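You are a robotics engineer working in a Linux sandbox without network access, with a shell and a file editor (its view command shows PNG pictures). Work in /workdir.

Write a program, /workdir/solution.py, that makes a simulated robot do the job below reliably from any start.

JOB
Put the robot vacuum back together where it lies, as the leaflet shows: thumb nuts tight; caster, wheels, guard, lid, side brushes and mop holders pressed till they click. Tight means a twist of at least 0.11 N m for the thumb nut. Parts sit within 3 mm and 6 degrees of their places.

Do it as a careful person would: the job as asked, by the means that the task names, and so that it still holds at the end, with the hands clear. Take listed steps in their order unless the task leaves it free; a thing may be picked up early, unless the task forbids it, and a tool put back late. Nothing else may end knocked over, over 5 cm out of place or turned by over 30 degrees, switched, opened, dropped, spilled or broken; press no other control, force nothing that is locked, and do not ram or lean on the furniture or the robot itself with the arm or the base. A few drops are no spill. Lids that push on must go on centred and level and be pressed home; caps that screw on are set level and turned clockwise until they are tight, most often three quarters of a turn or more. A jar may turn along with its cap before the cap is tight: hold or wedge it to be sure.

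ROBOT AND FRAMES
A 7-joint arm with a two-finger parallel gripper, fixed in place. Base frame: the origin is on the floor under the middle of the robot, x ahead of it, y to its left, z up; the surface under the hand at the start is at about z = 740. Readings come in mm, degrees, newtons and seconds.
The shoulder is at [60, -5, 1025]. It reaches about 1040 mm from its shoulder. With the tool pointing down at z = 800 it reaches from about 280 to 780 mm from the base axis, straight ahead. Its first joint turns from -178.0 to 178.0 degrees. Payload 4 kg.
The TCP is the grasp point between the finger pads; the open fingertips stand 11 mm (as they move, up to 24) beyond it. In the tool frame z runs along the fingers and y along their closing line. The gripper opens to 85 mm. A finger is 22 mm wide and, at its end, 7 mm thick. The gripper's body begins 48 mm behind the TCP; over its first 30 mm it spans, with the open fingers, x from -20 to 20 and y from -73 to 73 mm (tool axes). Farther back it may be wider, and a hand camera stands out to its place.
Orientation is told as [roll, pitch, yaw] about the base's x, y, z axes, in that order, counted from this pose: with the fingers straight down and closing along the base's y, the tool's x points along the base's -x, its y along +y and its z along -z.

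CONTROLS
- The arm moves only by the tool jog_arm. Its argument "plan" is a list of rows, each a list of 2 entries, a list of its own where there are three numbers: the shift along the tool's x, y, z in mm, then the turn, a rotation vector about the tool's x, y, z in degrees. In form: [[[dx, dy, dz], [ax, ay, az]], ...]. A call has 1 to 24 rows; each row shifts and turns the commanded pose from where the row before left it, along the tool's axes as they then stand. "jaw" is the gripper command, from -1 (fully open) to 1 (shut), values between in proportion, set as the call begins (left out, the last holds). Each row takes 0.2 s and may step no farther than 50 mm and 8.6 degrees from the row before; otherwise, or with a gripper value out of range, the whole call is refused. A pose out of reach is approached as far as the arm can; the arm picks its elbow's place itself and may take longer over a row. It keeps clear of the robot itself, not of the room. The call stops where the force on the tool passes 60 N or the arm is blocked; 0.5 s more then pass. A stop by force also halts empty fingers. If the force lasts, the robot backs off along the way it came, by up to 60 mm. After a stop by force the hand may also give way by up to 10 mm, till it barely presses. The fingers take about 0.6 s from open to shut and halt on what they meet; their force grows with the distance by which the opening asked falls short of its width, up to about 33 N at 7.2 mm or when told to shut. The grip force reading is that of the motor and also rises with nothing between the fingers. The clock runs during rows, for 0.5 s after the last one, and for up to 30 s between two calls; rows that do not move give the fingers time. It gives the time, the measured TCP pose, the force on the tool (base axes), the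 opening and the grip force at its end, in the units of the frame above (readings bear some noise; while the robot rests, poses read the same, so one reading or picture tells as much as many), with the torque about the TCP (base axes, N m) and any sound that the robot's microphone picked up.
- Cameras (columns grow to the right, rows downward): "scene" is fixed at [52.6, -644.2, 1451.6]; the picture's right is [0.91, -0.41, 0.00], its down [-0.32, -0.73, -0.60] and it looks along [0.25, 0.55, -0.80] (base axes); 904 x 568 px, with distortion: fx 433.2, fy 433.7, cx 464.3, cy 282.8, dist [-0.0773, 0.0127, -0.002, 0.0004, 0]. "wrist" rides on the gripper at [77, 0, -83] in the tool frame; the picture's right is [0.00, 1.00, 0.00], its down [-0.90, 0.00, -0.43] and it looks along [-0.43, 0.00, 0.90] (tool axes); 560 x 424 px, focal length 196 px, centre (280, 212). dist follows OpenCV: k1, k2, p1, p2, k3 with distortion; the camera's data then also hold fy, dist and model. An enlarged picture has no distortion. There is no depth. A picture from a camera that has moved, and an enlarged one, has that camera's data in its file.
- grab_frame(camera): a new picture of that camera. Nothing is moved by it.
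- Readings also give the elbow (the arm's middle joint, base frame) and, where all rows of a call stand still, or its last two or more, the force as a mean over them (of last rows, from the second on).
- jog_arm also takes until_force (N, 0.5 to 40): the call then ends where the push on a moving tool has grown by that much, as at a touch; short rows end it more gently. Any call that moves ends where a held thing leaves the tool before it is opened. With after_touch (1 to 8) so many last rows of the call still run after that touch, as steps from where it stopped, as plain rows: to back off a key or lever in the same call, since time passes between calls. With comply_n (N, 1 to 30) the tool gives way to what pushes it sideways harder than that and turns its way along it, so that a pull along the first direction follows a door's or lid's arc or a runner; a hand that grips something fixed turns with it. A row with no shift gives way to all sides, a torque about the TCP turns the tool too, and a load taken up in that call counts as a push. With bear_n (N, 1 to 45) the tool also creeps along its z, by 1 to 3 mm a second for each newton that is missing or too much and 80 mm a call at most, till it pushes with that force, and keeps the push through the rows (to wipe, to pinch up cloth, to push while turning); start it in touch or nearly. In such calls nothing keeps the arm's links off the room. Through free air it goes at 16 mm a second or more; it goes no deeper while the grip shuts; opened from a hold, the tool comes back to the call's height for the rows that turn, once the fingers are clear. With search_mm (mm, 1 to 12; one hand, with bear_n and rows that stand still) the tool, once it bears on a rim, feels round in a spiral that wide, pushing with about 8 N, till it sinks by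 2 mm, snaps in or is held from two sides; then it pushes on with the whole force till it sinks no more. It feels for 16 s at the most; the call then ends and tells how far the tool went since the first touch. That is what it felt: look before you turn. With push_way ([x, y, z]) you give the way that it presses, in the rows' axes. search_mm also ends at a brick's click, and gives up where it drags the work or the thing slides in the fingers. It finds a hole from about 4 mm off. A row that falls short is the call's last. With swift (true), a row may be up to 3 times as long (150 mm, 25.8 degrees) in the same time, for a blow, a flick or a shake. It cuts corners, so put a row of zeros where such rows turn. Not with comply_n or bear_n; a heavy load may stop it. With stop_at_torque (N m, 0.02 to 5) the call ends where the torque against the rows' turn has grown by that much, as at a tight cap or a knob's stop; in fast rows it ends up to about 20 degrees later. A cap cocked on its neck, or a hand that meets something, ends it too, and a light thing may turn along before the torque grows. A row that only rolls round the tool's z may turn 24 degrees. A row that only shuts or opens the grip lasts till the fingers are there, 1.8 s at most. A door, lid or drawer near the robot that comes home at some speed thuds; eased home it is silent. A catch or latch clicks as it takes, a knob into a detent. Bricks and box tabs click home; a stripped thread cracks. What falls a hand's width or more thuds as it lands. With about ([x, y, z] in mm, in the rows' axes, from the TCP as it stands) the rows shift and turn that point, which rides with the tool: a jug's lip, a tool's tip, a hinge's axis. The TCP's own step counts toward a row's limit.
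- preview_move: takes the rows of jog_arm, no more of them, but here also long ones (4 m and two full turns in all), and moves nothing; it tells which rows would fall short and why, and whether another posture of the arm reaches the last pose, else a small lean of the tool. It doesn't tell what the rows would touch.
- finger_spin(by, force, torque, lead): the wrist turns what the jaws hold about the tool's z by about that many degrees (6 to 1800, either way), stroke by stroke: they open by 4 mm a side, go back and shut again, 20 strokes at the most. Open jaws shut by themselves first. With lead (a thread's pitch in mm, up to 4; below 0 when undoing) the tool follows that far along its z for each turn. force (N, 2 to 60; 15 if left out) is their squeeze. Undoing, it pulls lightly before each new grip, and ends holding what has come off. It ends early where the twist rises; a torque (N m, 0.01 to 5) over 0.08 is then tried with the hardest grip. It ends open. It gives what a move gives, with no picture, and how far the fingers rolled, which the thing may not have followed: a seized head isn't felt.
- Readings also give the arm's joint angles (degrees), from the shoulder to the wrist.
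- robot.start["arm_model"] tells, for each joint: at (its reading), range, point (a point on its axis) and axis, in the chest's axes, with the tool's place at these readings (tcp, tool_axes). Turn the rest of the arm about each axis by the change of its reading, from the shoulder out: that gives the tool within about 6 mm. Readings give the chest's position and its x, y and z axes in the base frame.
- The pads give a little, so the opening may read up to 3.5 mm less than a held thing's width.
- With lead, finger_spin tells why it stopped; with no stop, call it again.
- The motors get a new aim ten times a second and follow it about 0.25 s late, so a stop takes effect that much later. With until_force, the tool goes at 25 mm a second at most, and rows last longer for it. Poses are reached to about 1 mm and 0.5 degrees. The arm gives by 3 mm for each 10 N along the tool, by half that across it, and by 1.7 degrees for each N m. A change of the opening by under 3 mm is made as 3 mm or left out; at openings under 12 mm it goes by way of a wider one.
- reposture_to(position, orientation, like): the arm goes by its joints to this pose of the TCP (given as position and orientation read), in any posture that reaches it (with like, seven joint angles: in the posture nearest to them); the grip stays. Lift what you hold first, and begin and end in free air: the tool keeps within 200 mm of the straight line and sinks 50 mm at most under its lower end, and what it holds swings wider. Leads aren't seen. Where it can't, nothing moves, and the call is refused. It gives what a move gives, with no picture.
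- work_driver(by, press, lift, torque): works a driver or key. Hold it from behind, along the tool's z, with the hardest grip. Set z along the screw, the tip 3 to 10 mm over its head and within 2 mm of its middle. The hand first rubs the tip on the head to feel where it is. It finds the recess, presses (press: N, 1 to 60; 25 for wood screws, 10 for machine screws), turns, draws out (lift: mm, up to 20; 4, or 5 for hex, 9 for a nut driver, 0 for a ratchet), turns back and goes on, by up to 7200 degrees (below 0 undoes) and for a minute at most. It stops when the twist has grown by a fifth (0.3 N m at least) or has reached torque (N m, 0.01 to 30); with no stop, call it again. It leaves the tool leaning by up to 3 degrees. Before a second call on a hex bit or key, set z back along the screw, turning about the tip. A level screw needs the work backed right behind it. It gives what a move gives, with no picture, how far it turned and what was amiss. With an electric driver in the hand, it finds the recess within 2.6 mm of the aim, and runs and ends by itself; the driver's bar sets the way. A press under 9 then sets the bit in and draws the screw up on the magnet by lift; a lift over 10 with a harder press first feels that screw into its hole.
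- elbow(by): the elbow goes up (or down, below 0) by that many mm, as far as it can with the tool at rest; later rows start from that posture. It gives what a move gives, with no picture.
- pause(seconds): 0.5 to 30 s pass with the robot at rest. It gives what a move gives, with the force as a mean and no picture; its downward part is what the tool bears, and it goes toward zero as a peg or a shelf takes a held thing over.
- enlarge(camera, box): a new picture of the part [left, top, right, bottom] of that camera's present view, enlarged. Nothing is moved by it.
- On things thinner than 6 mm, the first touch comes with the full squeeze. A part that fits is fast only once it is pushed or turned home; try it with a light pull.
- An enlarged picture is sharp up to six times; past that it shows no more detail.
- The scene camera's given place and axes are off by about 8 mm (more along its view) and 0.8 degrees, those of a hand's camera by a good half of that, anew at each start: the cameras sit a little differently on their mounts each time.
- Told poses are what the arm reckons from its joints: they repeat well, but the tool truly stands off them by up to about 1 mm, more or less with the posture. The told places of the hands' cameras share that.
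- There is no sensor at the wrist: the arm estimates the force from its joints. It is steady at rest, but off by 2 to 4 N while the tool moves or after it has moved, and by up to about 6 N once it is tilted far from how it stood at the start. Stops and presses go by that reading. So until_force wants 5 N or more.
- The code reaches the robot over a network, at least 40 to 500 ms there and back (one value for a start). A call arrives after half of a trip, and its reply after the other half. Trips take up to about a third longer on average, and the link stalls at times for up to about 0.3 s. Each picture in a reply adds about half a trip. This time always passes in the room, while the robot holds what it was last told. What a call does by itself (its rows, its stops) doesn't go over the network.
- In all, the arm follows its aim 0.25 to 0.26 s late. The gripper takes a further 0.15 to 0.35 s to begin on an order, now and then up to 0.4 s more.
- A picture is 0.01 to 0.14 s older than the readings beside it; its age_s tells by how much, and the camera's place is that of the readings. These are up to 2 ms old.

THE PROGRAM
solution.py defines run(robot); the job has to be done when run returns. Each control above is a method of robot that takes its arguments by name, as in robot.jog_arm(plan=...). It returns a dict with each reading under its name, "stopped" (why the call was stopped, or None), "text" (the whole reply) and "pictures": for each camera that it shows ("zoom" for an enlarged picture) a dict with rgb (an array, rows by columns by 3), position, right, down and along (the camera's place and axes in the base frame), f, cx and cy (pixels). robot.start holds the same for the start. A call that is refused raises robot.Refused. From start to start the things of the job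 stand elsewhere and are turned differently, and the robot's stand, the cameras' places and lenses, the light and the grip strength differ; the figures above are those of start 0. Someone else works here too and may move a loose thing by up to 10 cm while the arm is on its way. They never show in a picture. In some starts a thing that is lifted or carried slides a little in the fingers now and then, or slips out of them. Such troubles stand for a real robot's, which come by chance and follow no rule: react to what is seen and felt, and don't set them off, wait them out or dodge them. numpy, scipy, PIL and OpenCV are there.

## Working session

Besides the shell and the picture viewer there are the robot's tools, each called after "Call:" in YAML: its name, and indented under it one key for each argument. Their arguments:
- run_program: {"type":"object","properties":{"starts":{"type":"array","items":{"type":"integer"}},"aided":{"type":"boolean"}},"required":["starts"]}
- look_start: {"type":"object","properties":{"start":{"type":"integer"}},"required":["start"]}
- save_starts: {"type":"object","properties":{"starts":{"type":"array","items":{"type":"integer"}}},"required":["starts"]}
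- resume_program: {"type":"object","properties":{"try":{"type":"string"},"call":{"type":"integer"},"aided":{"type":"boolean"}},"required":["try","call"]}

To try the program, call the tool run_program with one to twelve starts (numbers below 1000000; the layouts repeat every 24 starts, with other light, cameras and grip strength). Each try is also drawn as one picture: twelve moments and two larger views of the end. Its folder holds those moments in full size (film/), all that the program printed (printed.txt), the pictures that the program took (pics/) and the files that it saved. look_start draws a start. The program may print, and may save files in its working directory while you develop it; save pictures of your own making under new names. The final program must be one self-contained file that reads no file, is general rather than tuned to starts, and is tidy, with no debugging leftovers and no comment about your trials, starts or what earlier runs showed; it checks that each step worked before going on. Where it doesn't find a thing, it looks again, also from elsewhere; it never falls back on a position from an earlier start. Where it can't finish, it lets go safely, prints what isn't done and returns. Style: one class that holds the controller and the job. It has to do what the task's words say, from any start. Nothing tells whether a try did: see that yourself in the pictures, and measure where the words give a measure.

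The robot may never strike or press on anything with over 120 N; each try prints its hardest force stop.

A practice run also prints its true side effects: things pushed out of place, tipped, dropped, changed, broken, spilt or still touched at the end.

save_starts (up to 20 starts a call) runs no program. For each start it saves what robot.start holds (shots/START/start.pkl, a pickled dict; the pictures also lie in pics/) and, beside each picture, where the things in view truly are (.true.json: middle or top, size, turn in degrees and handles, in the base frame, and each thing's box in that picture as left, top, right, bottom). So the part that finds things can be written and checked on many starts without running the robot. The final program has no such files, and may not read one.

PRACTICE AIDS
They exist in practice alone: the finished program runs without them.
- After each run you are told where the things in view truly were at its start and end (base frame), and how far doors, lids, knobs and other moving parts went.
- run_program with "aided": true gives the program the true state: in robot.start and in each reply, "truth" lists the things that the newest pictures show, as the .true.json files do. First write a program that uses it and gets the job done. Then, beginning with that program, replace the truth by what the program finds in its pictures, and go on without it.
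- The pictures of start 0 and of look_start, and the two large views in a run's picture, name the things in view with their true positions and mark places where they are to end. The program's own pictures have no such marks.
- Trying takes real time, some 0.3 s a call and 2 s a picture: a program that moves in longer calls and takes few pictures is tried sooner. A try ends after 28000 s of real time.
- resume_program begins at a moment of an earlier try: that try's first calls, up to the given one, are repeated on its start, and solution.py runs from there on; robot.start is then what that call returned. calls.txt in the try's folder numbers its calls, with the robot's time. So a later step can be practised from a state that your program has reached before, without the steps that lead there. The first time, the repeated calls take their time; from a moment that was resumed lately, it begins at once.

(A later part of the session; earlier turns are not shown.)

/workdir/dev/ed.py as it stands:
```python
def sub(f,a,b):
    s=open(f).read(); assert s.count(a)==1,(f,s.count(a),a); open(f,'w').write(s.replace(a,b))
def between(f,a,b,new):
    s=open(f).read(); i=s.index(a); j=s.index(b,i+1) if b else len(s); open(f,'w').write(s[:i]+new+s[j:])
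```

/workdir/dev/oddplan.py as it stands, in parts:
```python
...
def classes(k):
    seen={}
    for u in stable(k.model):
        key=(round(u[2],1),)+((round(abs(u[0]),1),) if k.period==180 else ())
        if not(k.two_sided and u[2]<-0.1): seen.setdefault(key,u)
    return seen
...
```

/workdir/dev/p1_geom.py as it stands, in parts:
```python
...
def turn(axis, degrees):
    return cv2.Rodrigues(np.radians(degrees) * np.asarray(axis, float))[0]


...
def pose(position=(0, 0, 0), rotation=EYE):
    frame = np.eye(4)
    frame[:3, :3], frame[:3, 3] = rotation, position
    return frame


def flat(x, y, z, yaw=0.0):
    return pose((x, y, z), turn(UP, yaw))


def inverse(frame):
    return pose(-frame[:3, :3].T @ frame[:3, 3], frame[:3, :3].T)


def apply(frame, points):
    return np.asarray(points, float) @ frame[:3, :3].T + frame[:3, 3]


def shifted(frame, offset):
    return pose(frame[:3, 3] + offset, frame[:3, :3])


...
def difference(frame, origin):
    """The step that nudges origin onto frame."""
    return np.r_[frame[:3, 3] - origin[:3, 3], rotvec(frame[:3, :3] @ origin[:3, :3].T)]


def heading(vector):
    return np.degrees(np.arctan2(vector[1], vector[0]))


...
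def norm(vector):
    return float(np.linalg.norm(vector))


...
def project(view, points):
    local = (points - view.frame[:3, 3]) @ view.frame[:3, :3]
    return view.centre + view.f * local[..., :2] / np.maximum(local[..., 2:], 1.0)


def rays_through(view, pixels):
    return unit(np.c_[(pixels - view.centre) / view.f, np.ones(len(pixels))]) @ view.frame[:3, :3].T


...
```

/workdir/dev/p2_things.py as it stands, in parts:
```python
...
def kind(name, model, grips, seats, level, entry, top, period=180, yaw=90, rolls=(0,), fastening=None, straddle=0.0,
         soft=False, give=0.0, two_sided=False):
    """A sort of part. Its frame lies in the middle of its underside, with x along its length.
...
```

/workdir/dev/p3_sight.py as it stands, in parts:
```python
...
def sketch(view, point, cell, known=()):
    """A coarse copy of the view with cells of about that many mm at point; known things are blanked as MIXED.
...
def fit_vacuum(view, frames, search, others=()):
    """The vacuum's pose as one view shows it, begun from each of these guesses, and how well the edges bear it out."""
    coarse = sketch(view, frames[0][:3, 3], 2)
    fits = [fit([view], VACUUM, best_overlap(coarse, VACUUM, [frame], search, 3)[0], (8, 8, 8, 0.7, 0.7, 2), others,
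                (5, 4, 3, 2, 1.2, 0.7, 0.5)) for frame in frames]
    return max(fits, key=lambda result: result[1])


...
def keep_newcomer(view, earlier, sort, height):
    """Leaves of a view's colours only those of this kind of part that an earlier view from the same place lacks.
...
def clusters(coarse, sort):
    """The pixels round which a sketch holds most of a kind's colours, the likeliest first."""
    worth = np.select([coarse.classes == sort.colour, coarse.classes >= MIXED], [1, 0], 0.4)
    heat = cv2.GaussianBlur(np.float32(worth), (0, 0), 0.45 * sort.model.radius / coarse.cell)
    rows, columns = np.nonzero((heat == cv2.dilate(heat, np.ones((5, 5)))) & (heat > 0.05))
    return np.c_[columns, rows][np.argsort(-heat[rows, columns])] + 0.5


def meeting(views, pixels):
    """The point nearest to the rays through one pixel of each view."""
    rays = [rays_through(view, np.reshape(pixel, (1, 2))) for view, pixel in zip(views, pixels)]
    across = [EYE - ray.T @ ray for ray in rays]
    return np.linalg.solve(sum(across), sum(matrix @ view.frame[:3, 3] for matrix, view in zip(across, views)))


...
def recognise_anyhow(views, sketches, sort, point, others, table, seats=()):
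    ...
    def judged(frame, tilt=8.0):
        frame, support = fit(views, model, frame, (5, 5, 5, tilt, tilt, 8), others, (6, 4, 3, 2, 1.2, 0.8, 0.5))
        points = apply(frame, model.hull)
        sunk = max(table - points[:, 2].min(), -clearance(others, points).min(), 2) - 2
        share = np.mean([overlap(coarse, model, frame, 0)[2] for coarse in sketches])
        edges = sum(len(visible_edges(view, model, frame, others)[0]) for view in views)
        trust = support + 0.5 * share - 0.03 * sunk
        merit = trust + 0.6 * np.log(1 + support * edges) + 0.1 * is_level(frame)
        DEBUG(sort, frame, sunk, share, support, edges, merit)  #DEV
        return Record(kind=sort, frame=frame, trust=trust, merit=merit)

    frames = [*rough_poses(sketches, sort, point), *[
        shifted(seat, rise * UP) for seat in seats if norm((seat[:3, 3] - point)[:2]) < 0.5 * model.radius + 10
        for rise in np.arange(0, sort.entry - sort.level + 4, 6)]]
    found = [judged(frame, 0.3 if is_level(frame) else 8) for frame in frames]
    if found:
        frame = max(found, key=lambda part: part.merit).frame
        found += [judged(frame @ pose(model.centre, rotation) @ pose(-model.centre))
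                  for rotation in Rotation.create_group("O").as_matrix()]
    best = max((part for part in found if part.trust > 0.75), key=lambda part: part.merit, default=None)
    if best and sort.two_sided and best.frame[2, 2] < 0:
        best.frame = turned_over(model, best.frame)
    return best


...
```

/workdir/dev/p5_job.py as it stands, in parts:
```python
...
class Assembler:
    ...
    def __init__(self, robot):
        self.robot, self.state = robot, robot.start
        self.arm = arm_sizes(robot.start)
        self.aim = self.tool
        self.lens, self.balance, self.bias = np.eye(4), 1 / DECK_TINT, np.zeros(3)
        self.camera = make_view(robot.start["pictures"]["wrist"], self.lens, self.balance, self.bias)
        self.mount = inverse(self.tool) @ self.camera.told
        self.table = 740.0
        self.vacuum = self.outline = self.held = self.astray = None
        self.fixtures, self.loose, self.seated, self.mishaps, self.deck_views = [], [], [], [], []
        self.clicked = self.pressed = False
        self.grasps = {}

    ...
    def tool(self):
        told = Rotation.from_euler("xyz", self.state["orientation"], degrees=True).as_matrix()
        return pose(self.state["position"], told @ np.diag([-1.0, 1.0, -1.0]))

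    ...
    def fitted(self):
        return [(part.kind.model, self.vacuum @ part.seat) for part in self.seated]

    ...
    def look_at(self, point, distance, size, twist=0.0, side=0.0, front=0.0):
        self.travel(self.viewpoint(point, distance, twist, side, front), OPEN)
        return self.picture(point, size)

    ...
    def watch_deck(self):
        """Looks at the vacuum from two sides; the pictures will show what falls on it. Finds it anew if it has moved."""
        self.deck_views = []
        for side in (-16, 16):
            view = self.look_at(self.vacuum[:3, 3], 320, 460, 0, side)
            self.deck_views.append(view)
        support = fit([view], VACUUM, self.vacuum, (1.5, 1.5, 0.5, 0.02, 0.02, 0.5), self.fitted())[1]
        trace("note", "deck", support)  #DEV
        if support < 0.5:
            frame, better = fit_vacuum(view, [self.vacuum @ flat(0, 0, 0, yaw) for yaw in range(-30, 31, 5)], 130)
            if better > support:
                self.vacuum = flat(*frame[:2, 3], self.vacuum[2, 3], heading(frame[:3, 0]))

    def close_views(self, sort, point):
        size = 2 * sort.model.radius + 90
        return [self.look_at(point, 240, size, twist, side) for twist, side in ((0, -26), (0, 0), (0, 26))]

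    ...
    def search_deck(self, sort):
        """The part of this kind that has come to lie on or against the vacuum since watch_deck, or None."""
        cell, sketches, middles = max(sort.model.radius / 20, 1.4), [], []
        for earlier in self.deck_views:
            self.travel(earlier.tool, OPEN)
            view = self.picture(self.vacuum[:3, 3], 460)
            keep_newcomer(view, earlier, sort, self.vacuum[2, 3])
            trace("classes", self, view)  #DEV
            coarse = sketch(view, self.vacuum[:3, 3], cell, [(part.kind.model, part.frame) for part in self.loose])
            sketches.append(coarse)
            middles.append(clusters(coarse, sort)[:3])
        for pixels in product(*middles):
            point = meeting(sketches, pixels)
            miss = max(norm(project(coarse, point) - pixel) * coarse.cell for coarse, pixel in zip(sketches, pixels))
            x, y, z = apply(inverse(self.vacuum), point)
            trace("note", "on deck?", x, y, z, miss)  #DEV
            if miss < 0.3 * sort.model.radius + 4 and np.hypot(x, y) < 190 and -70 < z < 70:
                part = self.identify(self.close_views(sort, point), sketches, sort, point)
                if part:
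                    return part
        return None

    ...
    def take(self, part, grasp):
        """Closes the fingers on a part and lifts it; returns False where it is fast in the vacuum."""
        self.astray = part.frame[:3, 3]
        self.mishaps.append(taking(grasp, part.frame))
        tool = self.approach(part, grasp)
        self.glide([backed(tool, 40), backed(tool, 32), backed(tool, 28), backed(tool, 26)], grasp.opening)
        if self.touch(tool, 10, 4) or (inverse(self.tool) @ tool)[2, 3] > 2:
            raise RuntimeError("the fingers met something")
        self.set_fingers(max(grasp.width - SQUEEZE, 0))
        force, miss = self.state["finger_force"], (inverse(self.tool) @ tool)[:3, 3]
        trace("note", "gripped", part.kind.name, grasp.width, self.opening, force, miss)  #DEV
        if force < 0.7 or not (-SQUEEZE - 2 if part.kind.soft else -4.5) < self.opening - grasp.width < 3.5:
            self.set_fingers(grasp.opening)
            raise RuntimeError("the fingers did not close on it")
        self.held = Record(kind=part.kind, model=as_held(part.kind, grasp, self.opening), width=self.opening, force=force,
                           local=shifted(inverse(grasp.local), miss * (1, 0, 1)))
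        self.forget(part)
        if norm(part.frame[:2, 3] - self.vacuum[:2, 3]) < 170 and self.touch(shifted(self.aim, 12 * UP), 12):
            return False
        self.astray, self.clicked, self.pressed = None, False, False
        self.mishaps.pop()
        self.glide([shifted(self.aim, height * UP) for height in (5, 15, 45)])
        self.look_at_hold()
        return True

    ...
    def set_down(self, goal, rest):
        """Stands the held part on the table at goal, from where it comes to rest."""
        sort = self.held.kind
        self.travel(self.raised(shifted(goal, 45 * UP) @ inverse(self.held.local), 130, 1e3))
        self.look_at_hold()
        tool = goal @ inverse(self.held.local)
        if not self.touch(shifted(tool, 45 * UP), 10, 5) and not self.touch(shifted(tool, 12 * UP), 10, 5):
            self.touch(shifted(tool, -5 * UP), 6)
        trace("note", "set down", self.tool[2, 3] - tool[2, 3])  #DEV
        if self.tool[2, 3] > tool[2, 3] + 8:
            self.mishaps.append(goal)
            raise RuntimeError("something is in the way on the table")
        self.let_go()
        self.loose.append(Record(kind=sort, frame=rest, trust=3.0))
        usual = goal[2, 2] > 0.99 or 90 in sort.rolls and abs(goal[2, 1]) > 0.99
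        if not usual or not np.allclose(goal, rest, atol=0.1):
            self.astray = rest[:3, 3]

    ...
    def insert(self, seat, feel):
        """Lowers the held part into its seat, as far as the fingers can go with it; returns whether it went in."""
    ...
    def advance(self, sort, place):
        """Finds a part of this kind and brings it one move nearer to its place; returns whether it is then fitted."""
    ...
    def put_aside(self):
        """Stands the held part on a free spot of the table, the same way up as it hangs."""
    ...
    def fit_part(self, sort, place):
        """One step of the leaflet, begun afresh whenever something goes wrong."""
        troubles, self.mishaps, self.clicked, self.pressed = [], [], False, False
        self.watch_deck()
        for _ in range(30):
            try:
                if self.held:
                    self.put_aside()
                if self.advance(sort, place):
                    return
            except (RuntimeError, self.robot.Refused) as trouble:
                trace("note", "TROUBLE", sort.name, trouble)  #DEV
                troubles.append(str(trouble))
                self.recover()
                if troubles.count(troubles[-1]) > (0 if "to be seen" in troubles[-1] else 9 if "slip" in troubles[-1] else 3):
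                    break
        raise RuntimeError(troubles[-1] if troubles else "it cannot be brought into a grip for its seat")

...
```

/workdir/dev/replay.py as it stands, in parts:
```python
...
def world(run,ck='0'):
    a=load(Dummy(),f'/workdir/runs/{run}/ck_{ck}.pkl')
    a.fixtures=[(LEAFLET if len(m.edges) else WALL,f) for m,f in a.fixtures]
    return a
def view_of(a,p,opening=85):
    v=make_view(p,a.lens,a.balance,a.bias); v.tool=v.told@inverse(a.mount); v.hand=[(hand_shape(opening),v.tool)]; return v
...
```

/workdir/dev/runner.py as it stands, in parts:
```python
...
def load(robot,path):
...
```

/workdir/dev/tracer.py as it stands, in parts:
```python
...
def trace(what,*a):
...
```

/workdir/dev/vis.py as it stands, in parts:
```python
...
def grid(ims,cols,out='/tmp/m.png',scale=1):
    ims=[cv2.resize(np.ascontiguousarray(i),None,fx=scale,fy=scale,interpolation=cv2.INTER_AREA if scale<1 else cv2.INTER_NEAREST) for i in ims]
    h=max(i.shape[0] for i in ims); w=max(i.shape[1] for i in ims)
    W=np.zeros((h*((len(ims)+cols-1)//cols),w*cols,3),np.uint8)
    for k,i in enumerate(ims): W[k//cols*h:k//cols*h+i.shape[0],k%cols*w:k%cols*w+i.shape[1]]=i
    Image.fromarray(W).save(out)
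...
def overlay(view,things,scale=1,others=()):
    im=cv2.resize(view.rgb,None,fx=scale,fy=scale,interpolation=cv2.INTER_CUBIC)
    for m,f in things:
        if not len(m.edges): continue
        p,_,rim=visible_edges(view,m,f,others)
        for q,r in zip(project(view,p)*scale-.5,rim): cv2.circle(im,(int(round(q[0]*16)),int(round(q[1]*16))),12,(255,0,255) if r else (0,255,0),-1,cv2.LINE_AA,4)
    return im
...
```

```bash
cd /workdir/dev; cat runner.py tracer.py deckt.py ed.py sum.sh step.sh; ls /tmp/deck | wc -l; ls /tmp/deckres | wc -l
```

```text
import sys,time,pickle,json,os,collections,traceback
from p5_job import *
import tracer
class Proxy:
    def __init__(s,r,n=0): s._r=r; s.n=n; s.start=r.start; s.Refused=r.Refused
    def __getattr__(s,k):
        f=getattr(s._r,k)
        def g(**kw):
            out=f(**kw); s.n+=1; return out
        return g
class Dropper(Proxy):
    """opens the jaws once, somewhere in a carry"""
    owner=None; armed=None
    def jog_arm(s,plan,**kw):
        a=s.owner; call=lambda p,**k: Proxy.__getattr__(s,'jog_arm')(plan=p,**k)
        if 'jaw' in kw: s.jaw=kw['jaw']
        if a.held and s.armed==0 and not kw and sys._getframe(3).f_code.co_name=='settle' and s.rng.random()<0.6:
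            s.armed=None; tracer.log('## PROVOKED low',a.held.kind.name); z=[[[0,0,0],[0,0,0]]]
            call(plan+z*2,jaw=float(np.clip(1-2*(a.held.width+8)/85,-1,1))); return call(z*4,jaw=s.jaw)
        if a.held and s.armed and not kw and len(plan)>=3:
            T=a.tool; near=[]
            for r in plan:
                T=T@pose(r[0],turn(r[1],1.0)); near.append(norm(T[:2,3]-a.vacuum[:2,3]))
            ok=[i for i in range(1,len(plan)) if near[i]<s.armed]
            if ok:
                k=max(1,ok[s.rng.integers(len(ok))]-2); s.armed=None; tracer.log('## PROVOKED',a.held.kind.name)
                call(plan[:k]); z=[[[0,0,0],[0,0,0]]]
                call(plan[k:]+z*2,jaw=float(np.clip(1-2*(a.held.width+14)/85,-1,1))); return call(z*4,jaw=s.jaw)
        return call(plan,**kw)
GR={}
BY={k.name:k for k in KINDS}
def save(a,tag):
    d={k:v for k,v in a.__dict__.items() if k not in('robot','grasps','spares')}
    d['deck_views']=[]
    pickle.dump((a.robot.n,d),open(f'ck_{tag}.pkl','wb')); tracer.log('#### checkpoint',tag,'call',a.robot.n)
def load(robot,path):
    n,d=pickle.load(open(path,'rb')); a=Assembler.__new__(Assembler); a.__dict__.update(d); a.robot=Proxy(robot,n)
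    a.__dict__.setdefault('bias',np.zeros(3)); a.__dict__.setdefault('mishaps',[])
    a.spares={}; a.__dict__.setdefault('astray',None); a.__dict__.setdefault('deck_views',[])
    a.grasps=GR
    for p in a.loose+a.seated:
        p.kind=BY[p.kind.name]
        if hasattr(p,'seat'): p.seat[2,3]=p.kind.level
    return a
STEPS=[(k,p) for k in KINDS for p in k.seats]
def go(*a,**k):
    try: go2(*a,**k)
    except Exception: print(traceback.format_exc()[-700:])
def go2(robot,ck=None,first=0,last=20,drops=0,radius=(0,0,120,170,170,260,600),site=None,call=None):
    if ck:
        a=load(robot,ck); a.state=robot.start; a.aim=a.tool; a.robot.n=call or a.robot.n
        if site is not None: a.astray=np.array(site,float)
    else:
        a=Assembler(Proxy(robot)); a.calibrate(); a.map_room(); a.survey()
        c=collections.Counter(p.kind.name for p in a.loose)
        tracer.log('## wrong counts',{k.name:c[k.name] for k in KINDS if c[k.name]!=len(k.seats)})
    if drops:
        a.robot=Dropper(robot,a.robot.n); a.robot.owner=a; a.robot.rng=rng=np.random.default_rng(int(abs(a.vacuum[0,3])*1000)+first)
    fails=0
    for i in range(first,last):
        save(a,i); k,p=STEPS[i]
        if drops: a.robot.armed=rng.choice(radius) if rng.random()<drops else None
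        try: a.fit_part(k,p)
        except RuntimeError as e:
            print(i,k.name,e); tracer.log('## FAILED',e); fails+=1
            if fails>1 or not drops: break
    save(a,last)
    if not a.held: trace('view',a,a.look_at(a.vacuum[:3,3],330,380))
import numpy as np, pickle, cv2
from p4_plan import *
from PIL import Image
np.set_printoptions(suppress=True,precision=2,linewidth=200)
LOG=open('log.txt','a'); N=[0]; CALLS=[0]
def fmt(a):
    if isinstance(a,(float,np.floating)): return '%.2f'%a
    if isinstance(a,np.ndarray): return '['+' '.join('%.2f'%x for x in a.ravel())+']'
    return str(a)
def log(*a): print(*map(fmt,a),file=LOG,flush=True)
def overlay(view,things,others=()):
    im=np.ascontiguousarray(view.rgb).copy()
    for m,f in things:
        if not len(m.edges): continue
        p,_,rim=visible_edges(view,m,f,[*view.hand,*[t for t in things if t[1] is not f]])
        for q,r in zip(project(view,p)-.5,rim): cv2.circle(im,(int(round(q[0]*16)),int(round(q[1]*16))),10,(255,0,255) if r else (0,255,0),-1,cv2.LINE_AA,4)
    return im
def trace(what,*a):
    if what=='note': log('##',*a)
    elif what=='reply':
        s=a[0]; r=s.state
        log('   t%.0f'%r['time'],np.array(r['position']),'lean %.0f'%lean_of(s.tool),'F',np.array(r['ft_force']),'w',r['grip_width'],r['finger_force'],'j3 %.0f j7 %.0f'%(r['joint angles'][2],r['joint angles'][6]),
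            'err %.1f'%norm(difference(s.tool,s.aim)),(r['stopped'] or '').replace('the force on the tool changed by as much as was asked','TOUCH').split(';')[0][:120],{k:v for k,v in r.items() if not k.startswith('stopped in') and k not in ('stopped','text','time','position','orientation','ft_force','moment','grip_width','finger_force','joint angles','elbow','chest position','chest axes','pictures','truth','mean force',"joints allow a turn about the tool's z of")} or '')
    elif what=='anyhow':
        s,views,sketches,sort,point=a; CALLS[0]+=1
        pickle.dump(dict(views=[{k:v for k,v in w.__dict__.items() if k not in('smooth',)} for w in views],sketches=sketches,name=sort.name,point=point,things=s.things(),table=s.table),open('any%03d.pkl'%CALLS[0],'wb')); log('## any',CALLS[0])
    elif what=='ribs':
        s,view,frame,nut=a; import p3_sight; old=p3_sight.DEBUG; p3_sight.DEBUG=lambda n,f,r: log('## ribs',r,'top',nut.frame[2,2]); knurled(view,frame); p3_sight.DEBUG=old; trace('view',s,view)
    elif what=='classes':
        s,view=a[:2]; N[0]+=1; im=view.rgb.copy(); im[view.classes==WOOD]//=4; Image.fromarray(im).save('v%03d.jpg'%N[0],quality=90); log('   view',N[0])
    elif what=='view':
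        s,view=a[:2]; N[0]+=1; things=s.things()
        if s.held: things.append((s.held.model,view.tool@s.held.local))
        im=overlay(view,things); Image.fromarray(im).save('v%03d.jpg'%N[0],quality=90); log('   view',N[0])
        pickle.dump(dict(told=view.told,f=view.f,centre=view.centre,opening=s.opening,vacuum=s.vacuum,held=s.held and (s.held.kind.name,s.held.local),loose=[(p.kind.name,p.frame) for p in s.loose],seated=[(p.kind.name,p.seat) for p in s.seated]),open('v%03d.pkl'%N[0],'wb'))
"""deck searches anew: candidates, and recognition where close views exist; results to /tmp/deckres"""
from anyp import *
from multiprocessing import Pool
os.makedirs('/tmp/deckres',exist_ok=True)
def one(f):
    c=pickle.load(open(f,'rb')); a=world(c['run'],c['step']); sort=STEPS[int(c['step'])][0]; tag=os.path.basename(f)[:-4]
    vs=lambda k:[view_of(a,pic(x[:-4]+'png')) for x in c[k]]
    cell=max(sort.model.radius/20,1.4); sk=[]; mid=[]; txt=tag[2:].replace('_start','s')+' '+sort.name.split()[1]; ims=[]
    for v,e in zip(vs('now'),vs('ref')):
        keep_newcomer(v,e,sort,a.vacuum[2,3])
        s=sketch(v,a.vacuum[:3,3],cell,[(p.kind.model,p.frame) for p in a.loose if p.kind is not sort]); sk.append(s); mid.append(clusters(s,sort)[:3])
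        ims+=[v.rgb,cv2.resize(PAL[s.classes],(560,424),interpolation=cv2.INTER_NEAREST)]
    ds=[loadany(c['run'],n) for n in c['anyn']]; done=False; n=0
    for px in product(*mid):
        p=meeting(sk,px); miss=max(norm(project(s,p)-q)*s.cell for s,q in zip(sk,px)); x,y,z=apply(inverse(a.vacuum),p)
        if miss<0.3*sort.model.radius+4 and np.hypot(x,y)<190 and -70<z<70 and not done:
            n+=1; d=next((d for d in ds if norm((d['point']-p)[:2])<40),None)
            if d is None: txt+=f' c{np.round([x,y,z]).astype(int)}'; continue
            d=dict(d,sketches=sk,point=p); t=time.time(); got=redo(d); done=bool(got)
            old=c['found'] and np.array(c['found'][0].replace('[',' ').replace(']',' ').split()[4:],float)
            txt+=f' -> '+(f'up {got.frame[2,2]:.2f} tr {got.trust:.2f}' if got else 'None')+(f' (was {old[5]:.2f} {old[6]:.2f} d{norm(got.frame[:3,3]-old[:3]) if got else 0:.0f})' if len(old) else ' (was None)')
            pickle.dump((c['run'],d['views'],d['things'],sort.name,d['out'],got and got.frame),open(f'/tmp/deckres/{tag}_{n}.pkl','wb'))
    return txt,ims
if __name__=='__main__':
    fs=[f for f in sorted(glob.glob('/tmp/deck/*.pkl')) if not sys.argv[1:] or any(k in f for k in sys.argv[1:])]
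    res=Pool(2).map(one,fs,1)
    print(' | '.join(t for t,_ in res if ' c[' in t and '->' not in t)); print('\n'.join(t for t,_ in res if '->' in t))
    if len(res)<7: grid([i for _,ims in res for i in ims],4,scale=0.7)
def sub(f,a,b):
    s=open(f).read(); assert s.count(a)==1,(f,s.count(a),a); open(f,'w').write(s.replace(a,b))
def between(f,a,b,new):
    s=open(f).read(); i=s.index(a); j=s.index(b,i+1) if b else len(s); open(f,'w').write(s[:i]+new+s[j:])
#!/bin/bash
# troubles of runs
for r in "$@"; do echo "=== $r $(tail -1 $r/calls.txt | cut -c1-14)"; awk '/checkpoint/{step=$3; shown=0} /TROUBLE|FAILED|BAD|wrong counts \{.[a-z]|PROVOKED|## found/{sub(/^## /,""); if(!shown){printf "\n [%s] ",step; shown=1}; if(/^found/){sub(/found [a-z]* [a-z]*/,"found")}; sub(/TROUBLE [a-z]* [a-z]* /,"!"); sub(/it slipped out of the fingers/,"slip"); printf "%s; ",$0} /heard/&&!/snap|thud/{match($0,/heard[^,}]*/); printf "%s; ",substr($0,RSTART,RLENGTH)}' $r/log.txt; echo; done
#!/bin/bash
# notes of one step: step.sh RUN N [all]
if [ -z "$3" ]; then awk "/checkpoint $2 /{p=1;print;next} /checkpoint/{p=0} p" $1/log.txt | grep '##\|   view' | grep -v 'vacuum \[' | sed 's/^## //; s/^   view /v/' | tr '\n' '|' | cut -c1-${W:-3000}; echo
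else awk "/checkpoint $2 /{p=1;print;next} /checkpoint/{p=0} p" $1/log.txt | cut -c1-${W:-170}; fi
117
48
```

```bash
cd /workdir/dev; python - <<'E'
from ed import *
f='p5_job.py'
between(f,'        self.deck_views = []\n        for side in (-16, 16):','    def close_views','''        self.deck_views = [self.look_at(self.vacuum[:3, 3], 320, 460, 0, side) for side in (-16, 16)]
        frame, support = fit(self.deck_views, VACUUM, self.vacuum, (3, 3, 0.5, 0.02, 0.02, 1), self.fitted())
        trace("note", "deck", support, difference(frame, self.vacuum))  #DEV
        if support < 0.5:
            guesses = [self.vacuum @ flat(0, 0, 0, yaw) for yaw in range(-30, 31, 5)]
            moved, better = fit_vacuum(self.deck_views[1], guesses, 130, self.fitted())
            frame = moved if better > support else self.vacuum
        self.vacuum = flat(*frame[:2, 3], self.vacuum[2, 3], heading(frame[:3, 0]))

''')
sub(f,'''        if support < 0.5:
            raise RuntimeError("the vacuum is not where it was")''','''        if support < 0.5:
            self.deck_views = []
            raise RuntimeError("the vacuum is not where it was")''')
sub(f,'''        troubles, self.mishaps, self.clicked, self.pressed = [], [], False, False
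        self.watch_deck()
''','''        troubles, self.mishaps, self.deck_views, self.clicked, self.pressed = [], [], [], False, False
''')
sub(f,'''                    self.put_aside()
                if self.advance(sort, place):''','''                    self.put_aside()
                if not self.deck_views:
                    self.watch_deck()
                if self.advance(sort, place):''')
sub(f,'''        if self.tool[2, 3] > tool[2, 3] + 8:
            self.mishaps.append(goal)
''','''        early = self.tool[2, 3] > tool[2, 3] + 8
        if early and not self.held.bumped:
            self.held.bumped = True
            self.mishaps.append(goal)
''')
sub(f,"if not usual or not np.allclose(goal, rest, atol=0.1):","if early or not usual or not np.allclose(goal, rest, atol=0.1):")
sub(f,'''                           local=shifted(inverse(grasp.local), miss * (1, 0, 1)))''','''                           local=shifted(inverse(grasp.local), miss * (1, 0, 1)), bumped=False)''')
E
grep -h '## deck' ../runs/02[0-2]*/log.txt | awk '{print $3}' | sort -n | awk '{a[NR]=$1} END{print a[1],a[2],a[3],a[5],a[10],a[int(NR/2)],a[NR],NR}'
grep -h '## searched' ../runs/0[12]*/log.txt | cut -c1-150 | tail -30
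OMP_NUM_THREADS=1 python deckt.py start21_7_0 start19_1_0 start19_9_1
```

```text
0.78 0.79 0.79 0.81 0.84 0.93 1.00 166
## searched 16.26 [-2.9, -0.7, -0.1] 
## searched 14.37 [1.0, -4.0, -0.1] 
## searched 14.32 [0.9, -4.3, 0.0] 
## searched 14.94 [-2.8, -1.2, -0.1] 
## searched 14.89 [1.2, -4.2, -0.2] 
## searched 15.04 [1.6, -3.8, 0.0] 
## searched 15.28 [1.4, -4.2, -0.6] 
## searched 14.94 [-3.0, -1.2, 0.0] 
## searched 14.88 [1.5, -3.9, -0.1] 
## searched 15.34 [-2.4, -2.1, -0.1] 
## searched 14.96 [1.5, -3.9, -0.1] 
## searched 15.04 [0.7, -4.7, -0.1] 
## searched -15.55 [-2.9, -0.9, -14.4] it sank and bears again, or is held from t
## searched -13.14 [-0.9, -0.6, -0.3] it sank and bears again, or is held from t
## searched 1.29 [0.2, 0.1, 0.0] it sank and bears again, or is held from t
## searched -16.59 [-4.5, 1.4, -15.1] it sank and bears again, or is held from t
## searched 0.36 [-2.1, -0.5, -13.9] it sank and bears again, or is held from t
## searched -30.28 [-0.4, -1.3, -0.6] 
## searched -2.31 [-2.7, 0.3, 1.1] 
## searched -2.61 [-2.5, 1.2, 1.0] 
## searched -4.05 [0.0, -0.2, -1.6] 
## searched -2.00 [3.0, 3.0, -5.6] it sank and bears again, or is held from t
## searched -0.81 [4.8, 2.3, 0.8] it sank and bears again, or is held from t
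## searched -2.57 [-1.3, 6.1, 0.1] 
## searched -1.40 [-4.2, 1.3, 0.5] 
## searched -1.55 [0.5, 1.9, 0.0] 
## searched -1.73 [-0.3, 1.4, -0.2] 
## searched -0.82 [1.6, 2.9, -0.1] 
## searched -0.65 [-0.6, 2.4, -0.1] 
## searched 6.00 [9.9, 0.9, -6.5] it sank and bears again, or is held from t

2s19_1_0 caster -> up -0.50 tr 0.85 (was 0.63 1.27 d25)
2s19_9_1 filter -> up 0.64 tr 0.78 (was None)
```

View /tmp/m.png

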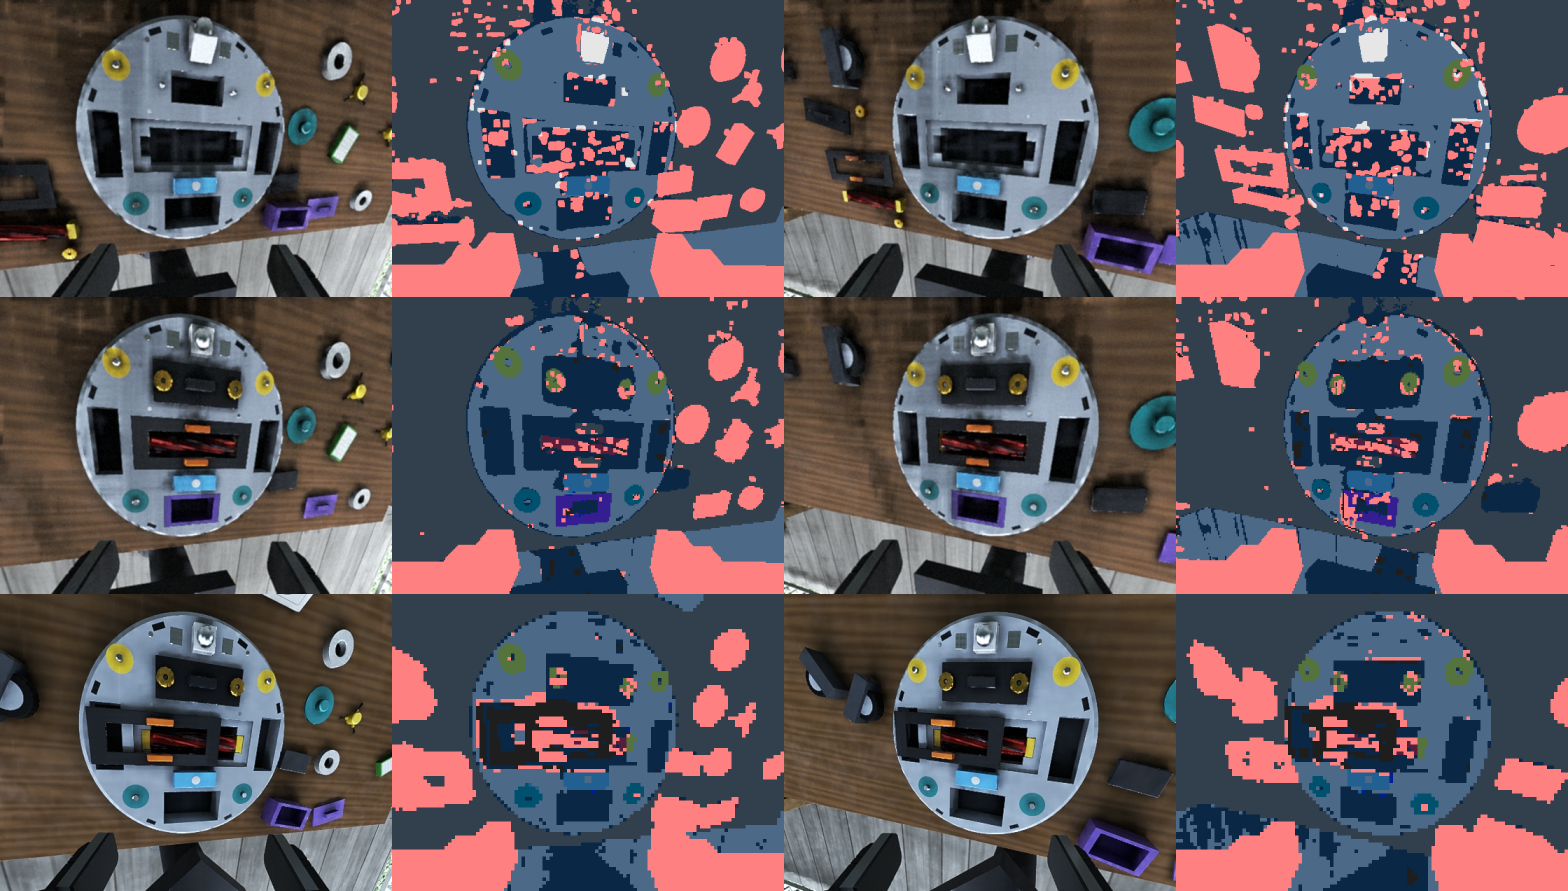

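```bash
cd /workdir/dev; cat anyp.py | head -50; cat > /tmp/t.py <<'E'
import sys; sys.path.insert(0,'/workdir/dev')
from anyp import *
f=glob.glob('/tmp/deck/*start21_7_0*')[0]
c=pickle.load(open(f,'rb')); a=world(c['run'],c['step']); sort=STEPS[int(c['step'])][0]
vs=lambda k:[view_of(a,pic(x[:-4]+'png')) for x in c[k]]
cell=max(sort.model.radius/20,1.4); sk=[]; mid=[]
for v,e in zip(vs('now'),vs('ref')):
    keep_newcomer(v,e,sort,a.vacuum[2,3])
    s=sketch(v,a.vacuum[:3,3],cell,[(p.kind.model,p.frame) for p in a.loose if p.kind is not sort]); sk.append(s); mid.append(clusters(s,sort)[:3]); print(mid[-1],s.cell,s.classes.shape)
for px in product(*mid):
    p=meeting(sk,px); miss=max(norm(project(s,p)-q)*s.cell for s,q in zip(sk,px)); print(apply(inverse(a.vacuum),p),miss)
E
cd /tmp; python /tmp/t.py
```

```text
from replay import *
def loadany(run,n):
    d=pickle.load(open(f'/workdir/runs/{run}/any%03d.pkl'%n,'rb'))
    d['views']=[Record(**v,smooth=cv2.GaussianBlur(v['rgb'].astype(np.float32),(0,0),0.8)) for v in d['views']]
    for m,_ in d['things']: m.__dict__.setdefault('glossy',False)
    return d
def redo(d,verbose=0):
    out=[]; p3_sight.DEBUG=lambda s,f,*r: out.append((f,r)); sort=BY[d['name']]
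    got=recognise_anyhow(d['views'],d['sketches'],sort,d['point'],d['things'],d['table'],[d['things'][0][1]@flat(*p,sort.level,sort.yaw) for p in sort.seats if sort.period!=120]); d['out']=out
    if verbose:
        for f,r in sorted(out,key=lambda o:-o[1][-1])[:verbose]: print('     ',f[:3,3].round(1),f[2,:3].round(2),'sunk share support edges merit',np.round(r,2))
    return got
if __name__=='__main__':
    ims=[]
    for arg in sys.argv[1:]:
        run,n=arg.split(':'); d=loadany(run,int(n)); print(arg,d['name'],d['point'])
        got=redo(d,5); print('  ->',got and (got.frame[:3,3],got.frame[2,:3],got.trust))
        ims+=[overlay(d['views'][1],[(got.kind.model,got.frame)] if got else [])]+[cv2.resize(PAL[s.classes],(560,424),interpolation=cv2.INTER_NEAREST) for s in d['sketches']]
    grid(ims,3,scale=0.8)
[[37.5 38.5]] 5.448412445933868 (85, 112)
[[51.5 38.5]] 5.418900894533892 (85, 112)
[  10.4   101.97 -197.52] 0.08745978566741607
```

```bash
cd /workdir/dev; python - <<'E'
from ed import *
sub('p3_sight.py','''def meeting(views, pixels):
    """The point nearest to the rays through one pixel of each view."""
    rays = [rays_through(view, np.reshape(pixel, (1, 2))) for view, pixel in zip(views, pixels)]
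    across = [EYE - ray.T @ ray for ray in rays]
    return np.linalg.solve(sum(across), sum(matrix @ view.frame[:3, 3] for matrix, view in zip(across, views)))
''','''def meeting(views, pixels, level=0.0, pull=0.0):
    """The point nearest to the rays through one pixel of each view and, with the weight pull, to a level."""
    rays = [rays_through(view, np.reshape(pixel, (1, 2))) for view, pixel in zip(views, pixels)]
    across = [EYE - ray.T @ ray for ray in rays]
    aims = [matrix @ view.frame[:3, 3] for matrix, view in zip(across, views)]
    return np.linalg.solve(sum(across) + pull * np.diag(UP), sum(aims) + pull * level * UP)
''')
sub('p5_job.py',"point = meeting(sketches, pixels)","point = meeting(sketches, pixels, self.vacuum[2, 3] + 8, (sort.model.radius / 100) ** 2)")
sub('deckt.py',"p=meeting(sk,px);","p=meeting(sk,px,a.vacuum[2,3]+8,(sort.model.radius/100)**2);")
E
cat > /tmp/show.py <<'E'
import sys; sys.path.insert(0,'/workdir/dev')
from anyp import *
ims=[]
for k in sys.argv[1:]:
    f=glob.glob(f'/tmp/deckres/*{k}*.pkl')[0]
    run,views,things,name,out,frame=pickle.load(open(f,'rb')); print(k,name,len(out))
    for fr,r in sorted(out,key=lambda o:-o[1][-1])[:4]: print('     ',fr[:3,3].round(1),fr[2,:3].round(2),'sunk share support edges merit',np.round(r,2))
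    ims+=[overlay(v,[(BY[name].model,frame)] if frame is not None else []) for v in views]
grid(ims,3,scale=0.7)
E
cd /tmp; python show.py start19_1_0 start19_9_1 start20_4_0 start23_15
```

```text
start19_1_0 ball caster 56
      [650.7   9.3 825.7] [ 0.69  0.53 -0.5 ] sunk share support edges merit [  0.96   0.74   0.51 328.     3.93]
      [671.2   6.6 827.9] [-0.69  0.48 -0.54] sunk share support edges merit [  0.03   0.79   0.48 318.     3.9 ]
      [671.   29.5 831. ] [-0.62 -0.49 -0.61] sunk share support edges merit [  0.     0.8    0.47 324.     3.9 ]
      [650.5   9.9 824.5] [-0.53  0.69 -0.49] sunk share support edges merit [  1.54   0.75   0.49 329.     3.87]
start19_9_1 foam filter 46
      [ 534.4 -102.8  821.6] [-0.    0.75 -0.66] sunk share support edges merit [  0.     0.17   0.66 346.     4.  ]
      [ 534.4 -102.8  821.6] [ 0.   -0.75 -0.66] sunk share support edges merit [  0.     0.17   0.66 346.     4.  ]
      [ 534.3 -111.9  813.6] [-0.   -0.75  0.66] sunk share support edges merit [  0.     0.17   0.65 346.     3.99]
      [ 534.3 -111.9  813.6] [0.   0.75 0.66] sunk share support edges merit [  0.     0.17   0.65 346.     3.99]
start20_4_0 thumb nut 51
      [562.9   6.3 811.8] [-0.5   0.06  0.87] sunk share support edges merit [  0.     0.54   0.66 255.     4.02]
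      [562.9   6.3 811.8] [ 0.5  -0.06  0.87] sunk share support edges merit [  0.     0.54   0.66 255.     4.02]
      [562.9   6.3 811.8] [-0.06 -0.5   0.87] sunk share support edges merit [  0.     0.54   0.66 255.     4.02]
      [562.9   6.3 811.8] [0.06 0.5  0.87] sunk share support edges merit [  0.     0.54   0.66 255.     4.02]
start23_15 drive wheel 63
      [ 468.8 -211.8  790.7] [0.35 0.02 0.94] sunk share support edges merit [  0.     0.4    0.66 586.     4.43]
      [ 469.3 -211.4  790.6] [-0.33 -0.01  0.94] sunk share support edges merit [  0.     0.4    0.62 588.     4.36]
      [ 475.4 -211.2  792.1] [ 0. -0.  1.] sunk share support edges merit [  0.     0.4    0.46 582.     4.12]
      [ 475.2 -211.1  793.4] [-0. -0.  1.] sunk share support edges merit [  0.     0.4    0.43 585.     4.05]
```

View /tmp/m.png

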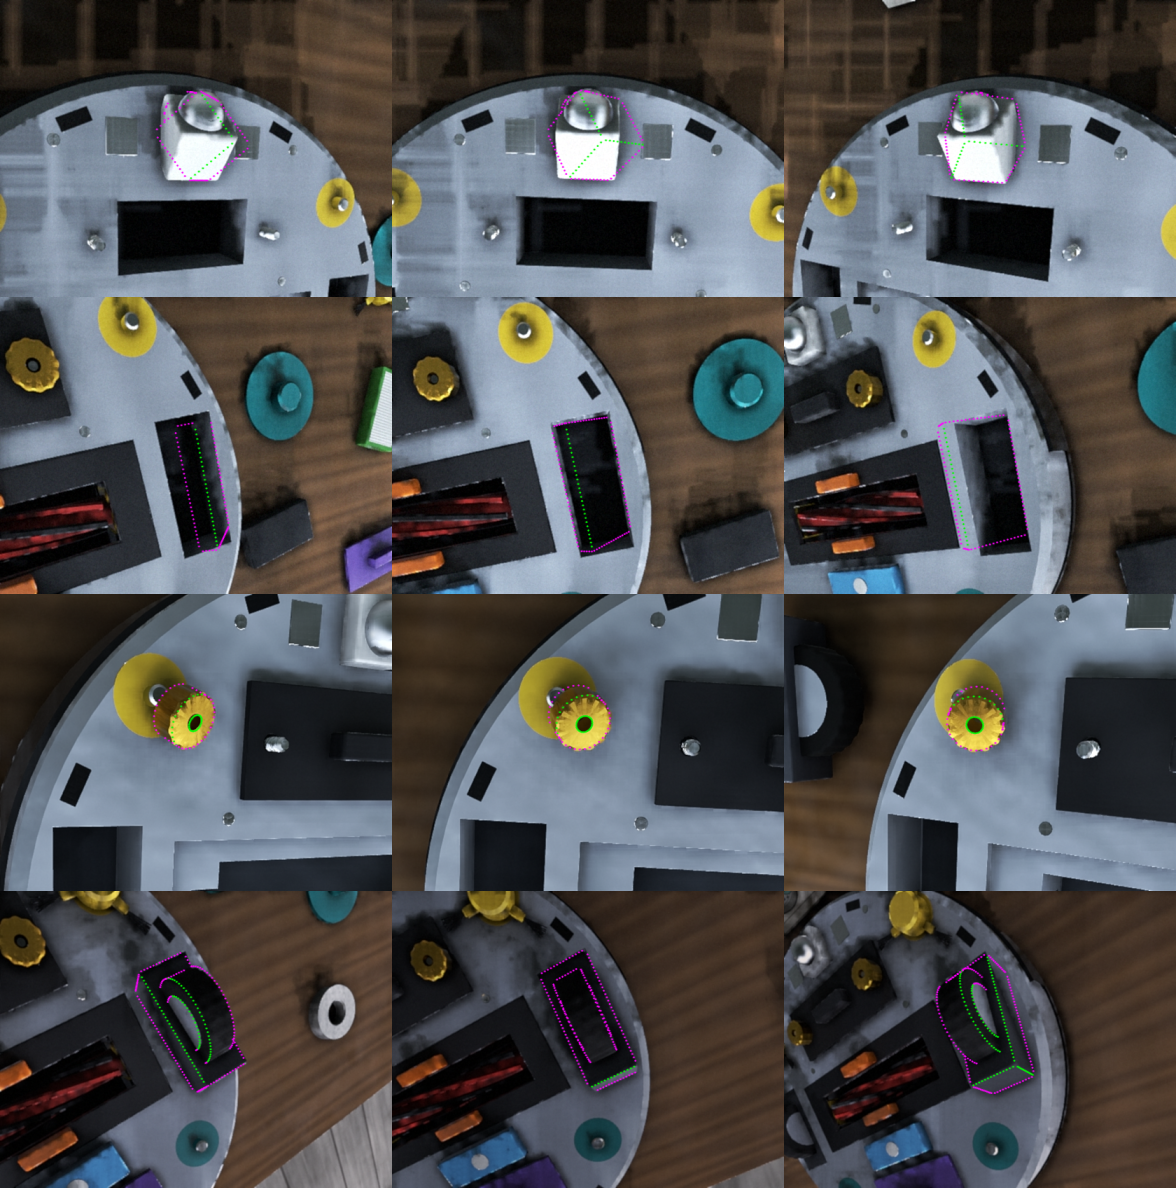

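```bash
cd /workdir/dev; python - <<'E'
from ed import *
between('p3_sight.py','''    if found:
        frame = max(found, key=lambda part: part.merit).frame''','''    if best and sort.two_sided''','''    turns = [*Rotation.create_group("O").as_matrix(), *[turn(axis, angle) for axis in EYE for angle in (-36, -18, 18, 36)]]
    merit = 0.0
    while found and max(part.merit for part in found) > merit + 0.03:
        merit, frame = max(((part.merit, part.frame) for part in found), key=lambda pair: pair[0])
        found += [judged(frame @ pose(model.centre, rotation) @ pose(-model.centre)) for rotation in turns]
    best = max((part for part in found if part.trust > 0.75 and part.share > 0.22), key=lambda part: part.merit, default=None)
''')
sub('p3_sight.py',"return Record(kind=sort, frame=frame, trust=trust, merit=merit)","return Record(kind=sort, frame=frame, trust=trust, merit=merit, share=share)")
E
time OMP_NUM_THREADS=1 python deckt.py
```

```text
0s0_4_1 nut c[  94 -104   11] | 0s17_10_1 filter c[-109   -2    1] | 0s17_9_1 filter c[-25 185  -9] | 0s18_14_0 wheel c[ 29 177   0] | 0s8_5_0 nut c[  96 -111    5] | 0s9_3_0 cover c[-87   4  26] | 0s9_5_0 nut c[100 116   9]
0s0_0_0 cartridge -> up 1.00 tr 1.39 (was 1.00 1.16 d0)
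0s0_10_0 filter -> up 0.97 tr 1.22 (was None)
0s17_6_0 roller -> up 1.00 tr 1.25 (was -1.00 1.01 d22)
0s17_8_1 cassette -> up 1.00 tr 1.44 (was 1.00 1.30 d0)
0s18_16_0 holder -> up 1.00 tr 1.35 (was 1.00 1.22 d0)
0s18_3_0 cover -> up 1.00 tr 1.36 (was 1.00 1.29 d0)
0s7_5_0 nut -> up 1.00 tr 0.97 (was None)
0s8_11_0 lid -> up 1.00 tr 1.38 (was 1.00 1.30 d0)
0s8_1_0 caster -> up 1.00 tr 1.18 (was 1.00 1.14 d0)
0s9_4_0 nut -> up 1.00 tr 1.41 (was None)
2s19_10_0 filter -> up 0.90 tr 1.27 (was 0.90 1.33 d0)
2s19_14_0 wheel -> up 1.00 tr 0.87 (was None)
2s19_1_0 caster -> up -0.58 tr 0.91 (was 0.63 1.27 d37)
2s19_4_0 nut -> None (was None)
2s19_6_0 roller -> up 0.66 tr 1.33 (was -0.65 1.29 d22)
2s19_7_0 guard -> up 1.00 tr 1.16 (was 1.00 1.23 d0)
2s19_9_0 filter -> up 0.60 tr 0.82 (was 0.83 0.76 d22)
2s19_9_1 filter -> up 0.64 tr 0.78 (was None)
2s20_13_0 brush -> up 1.00 tr 1.22 (was 1.00 1.22 d0)
2s20_18_0 pad -> up 1.00 tr 1.40 (was 1.00 1.41 d0)
2s20_19_0 pad -> up 1.00 tr 1.30 (was 1.00 1.31 d0)
2s20_4_0 nut -> up 0.83 tr 0.94 (was 0.90 0.99 d6)
2s20_5_1 nut -> up 1.00 tr 0.94 (was None)
2s20_5_2 nut -> up 1.00 tr 0.94 (was None)
2s20_8_0 cassette -> up -0.00 tr 1.46 (was -0.00 1.46 d0)
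2s21_0_0 cartridge -> up 1.00 tr 1.34 (was 1.00 1.34 d0)
2s21_12_0 brush -> up 1.00 tr 1.15 (was 1.00 1.25 d0)
2s21_13_0 brush -> None (was None)
2s21_14_0 wheel -> up 1.00 tr 1.08 (was 1.00 1.19 d0)
2s21_4_0 nut -> up 1.00 tr 1.37 (was 1.00 1.33 d0)
2s21_6_0 roller -> up 0.77 tr 1.26 (was 0.77 1.25 d0)
2s22_14_0 wheel -> None (was None)
2s22_15_1 wheel -> up 0.99 tr 1.00 (was None)
2s22_1_0 caster -> up 1.00 tr 1.26 (was 1.00 1.30 d0)
2s23_0_0 cartridge -> up 0.00 tr 1.39 (was 0.01 1.37 d0)
2s23_12_0 brush -> up 1.00 tr 1.10 (was 1.00 1.17 d0)
2s23_15_0 wheel -> up 0.93 tr 0.87 (was None)
2s23_18_0 pad -> up 1.00 tr 1.22 (was 1.00 1.22 d0)
2s23_19_0 pad -> None (was None)
2s23_3_0 cover -> up 1.00 tr 1.24 (was 1.00 1.25 d0)
2s23_4_0 nut -> up 1.00 tr 1.28 (was 1.00 1.28 d0)
2s23_8_0 cassette -> up 0.88 tr 1.17 (was 0.88 1.16 d0)
2s6_2_0 pack -> up 0.89 tr 1.38 (was 0.89 1.43 d0)
2s6_4_0 nut -> up 1.00 tr 1.38 (was 0.65 1.14 d5)
2s6_4_1 nut -> up 1.00 tr 1.33 (was 0.51 0.92 d6)
2s6_4_2 nut -> None (was None) -> None (was None)
real	3m48.426s
user	7m12.070s
sys	0m3.372s
```

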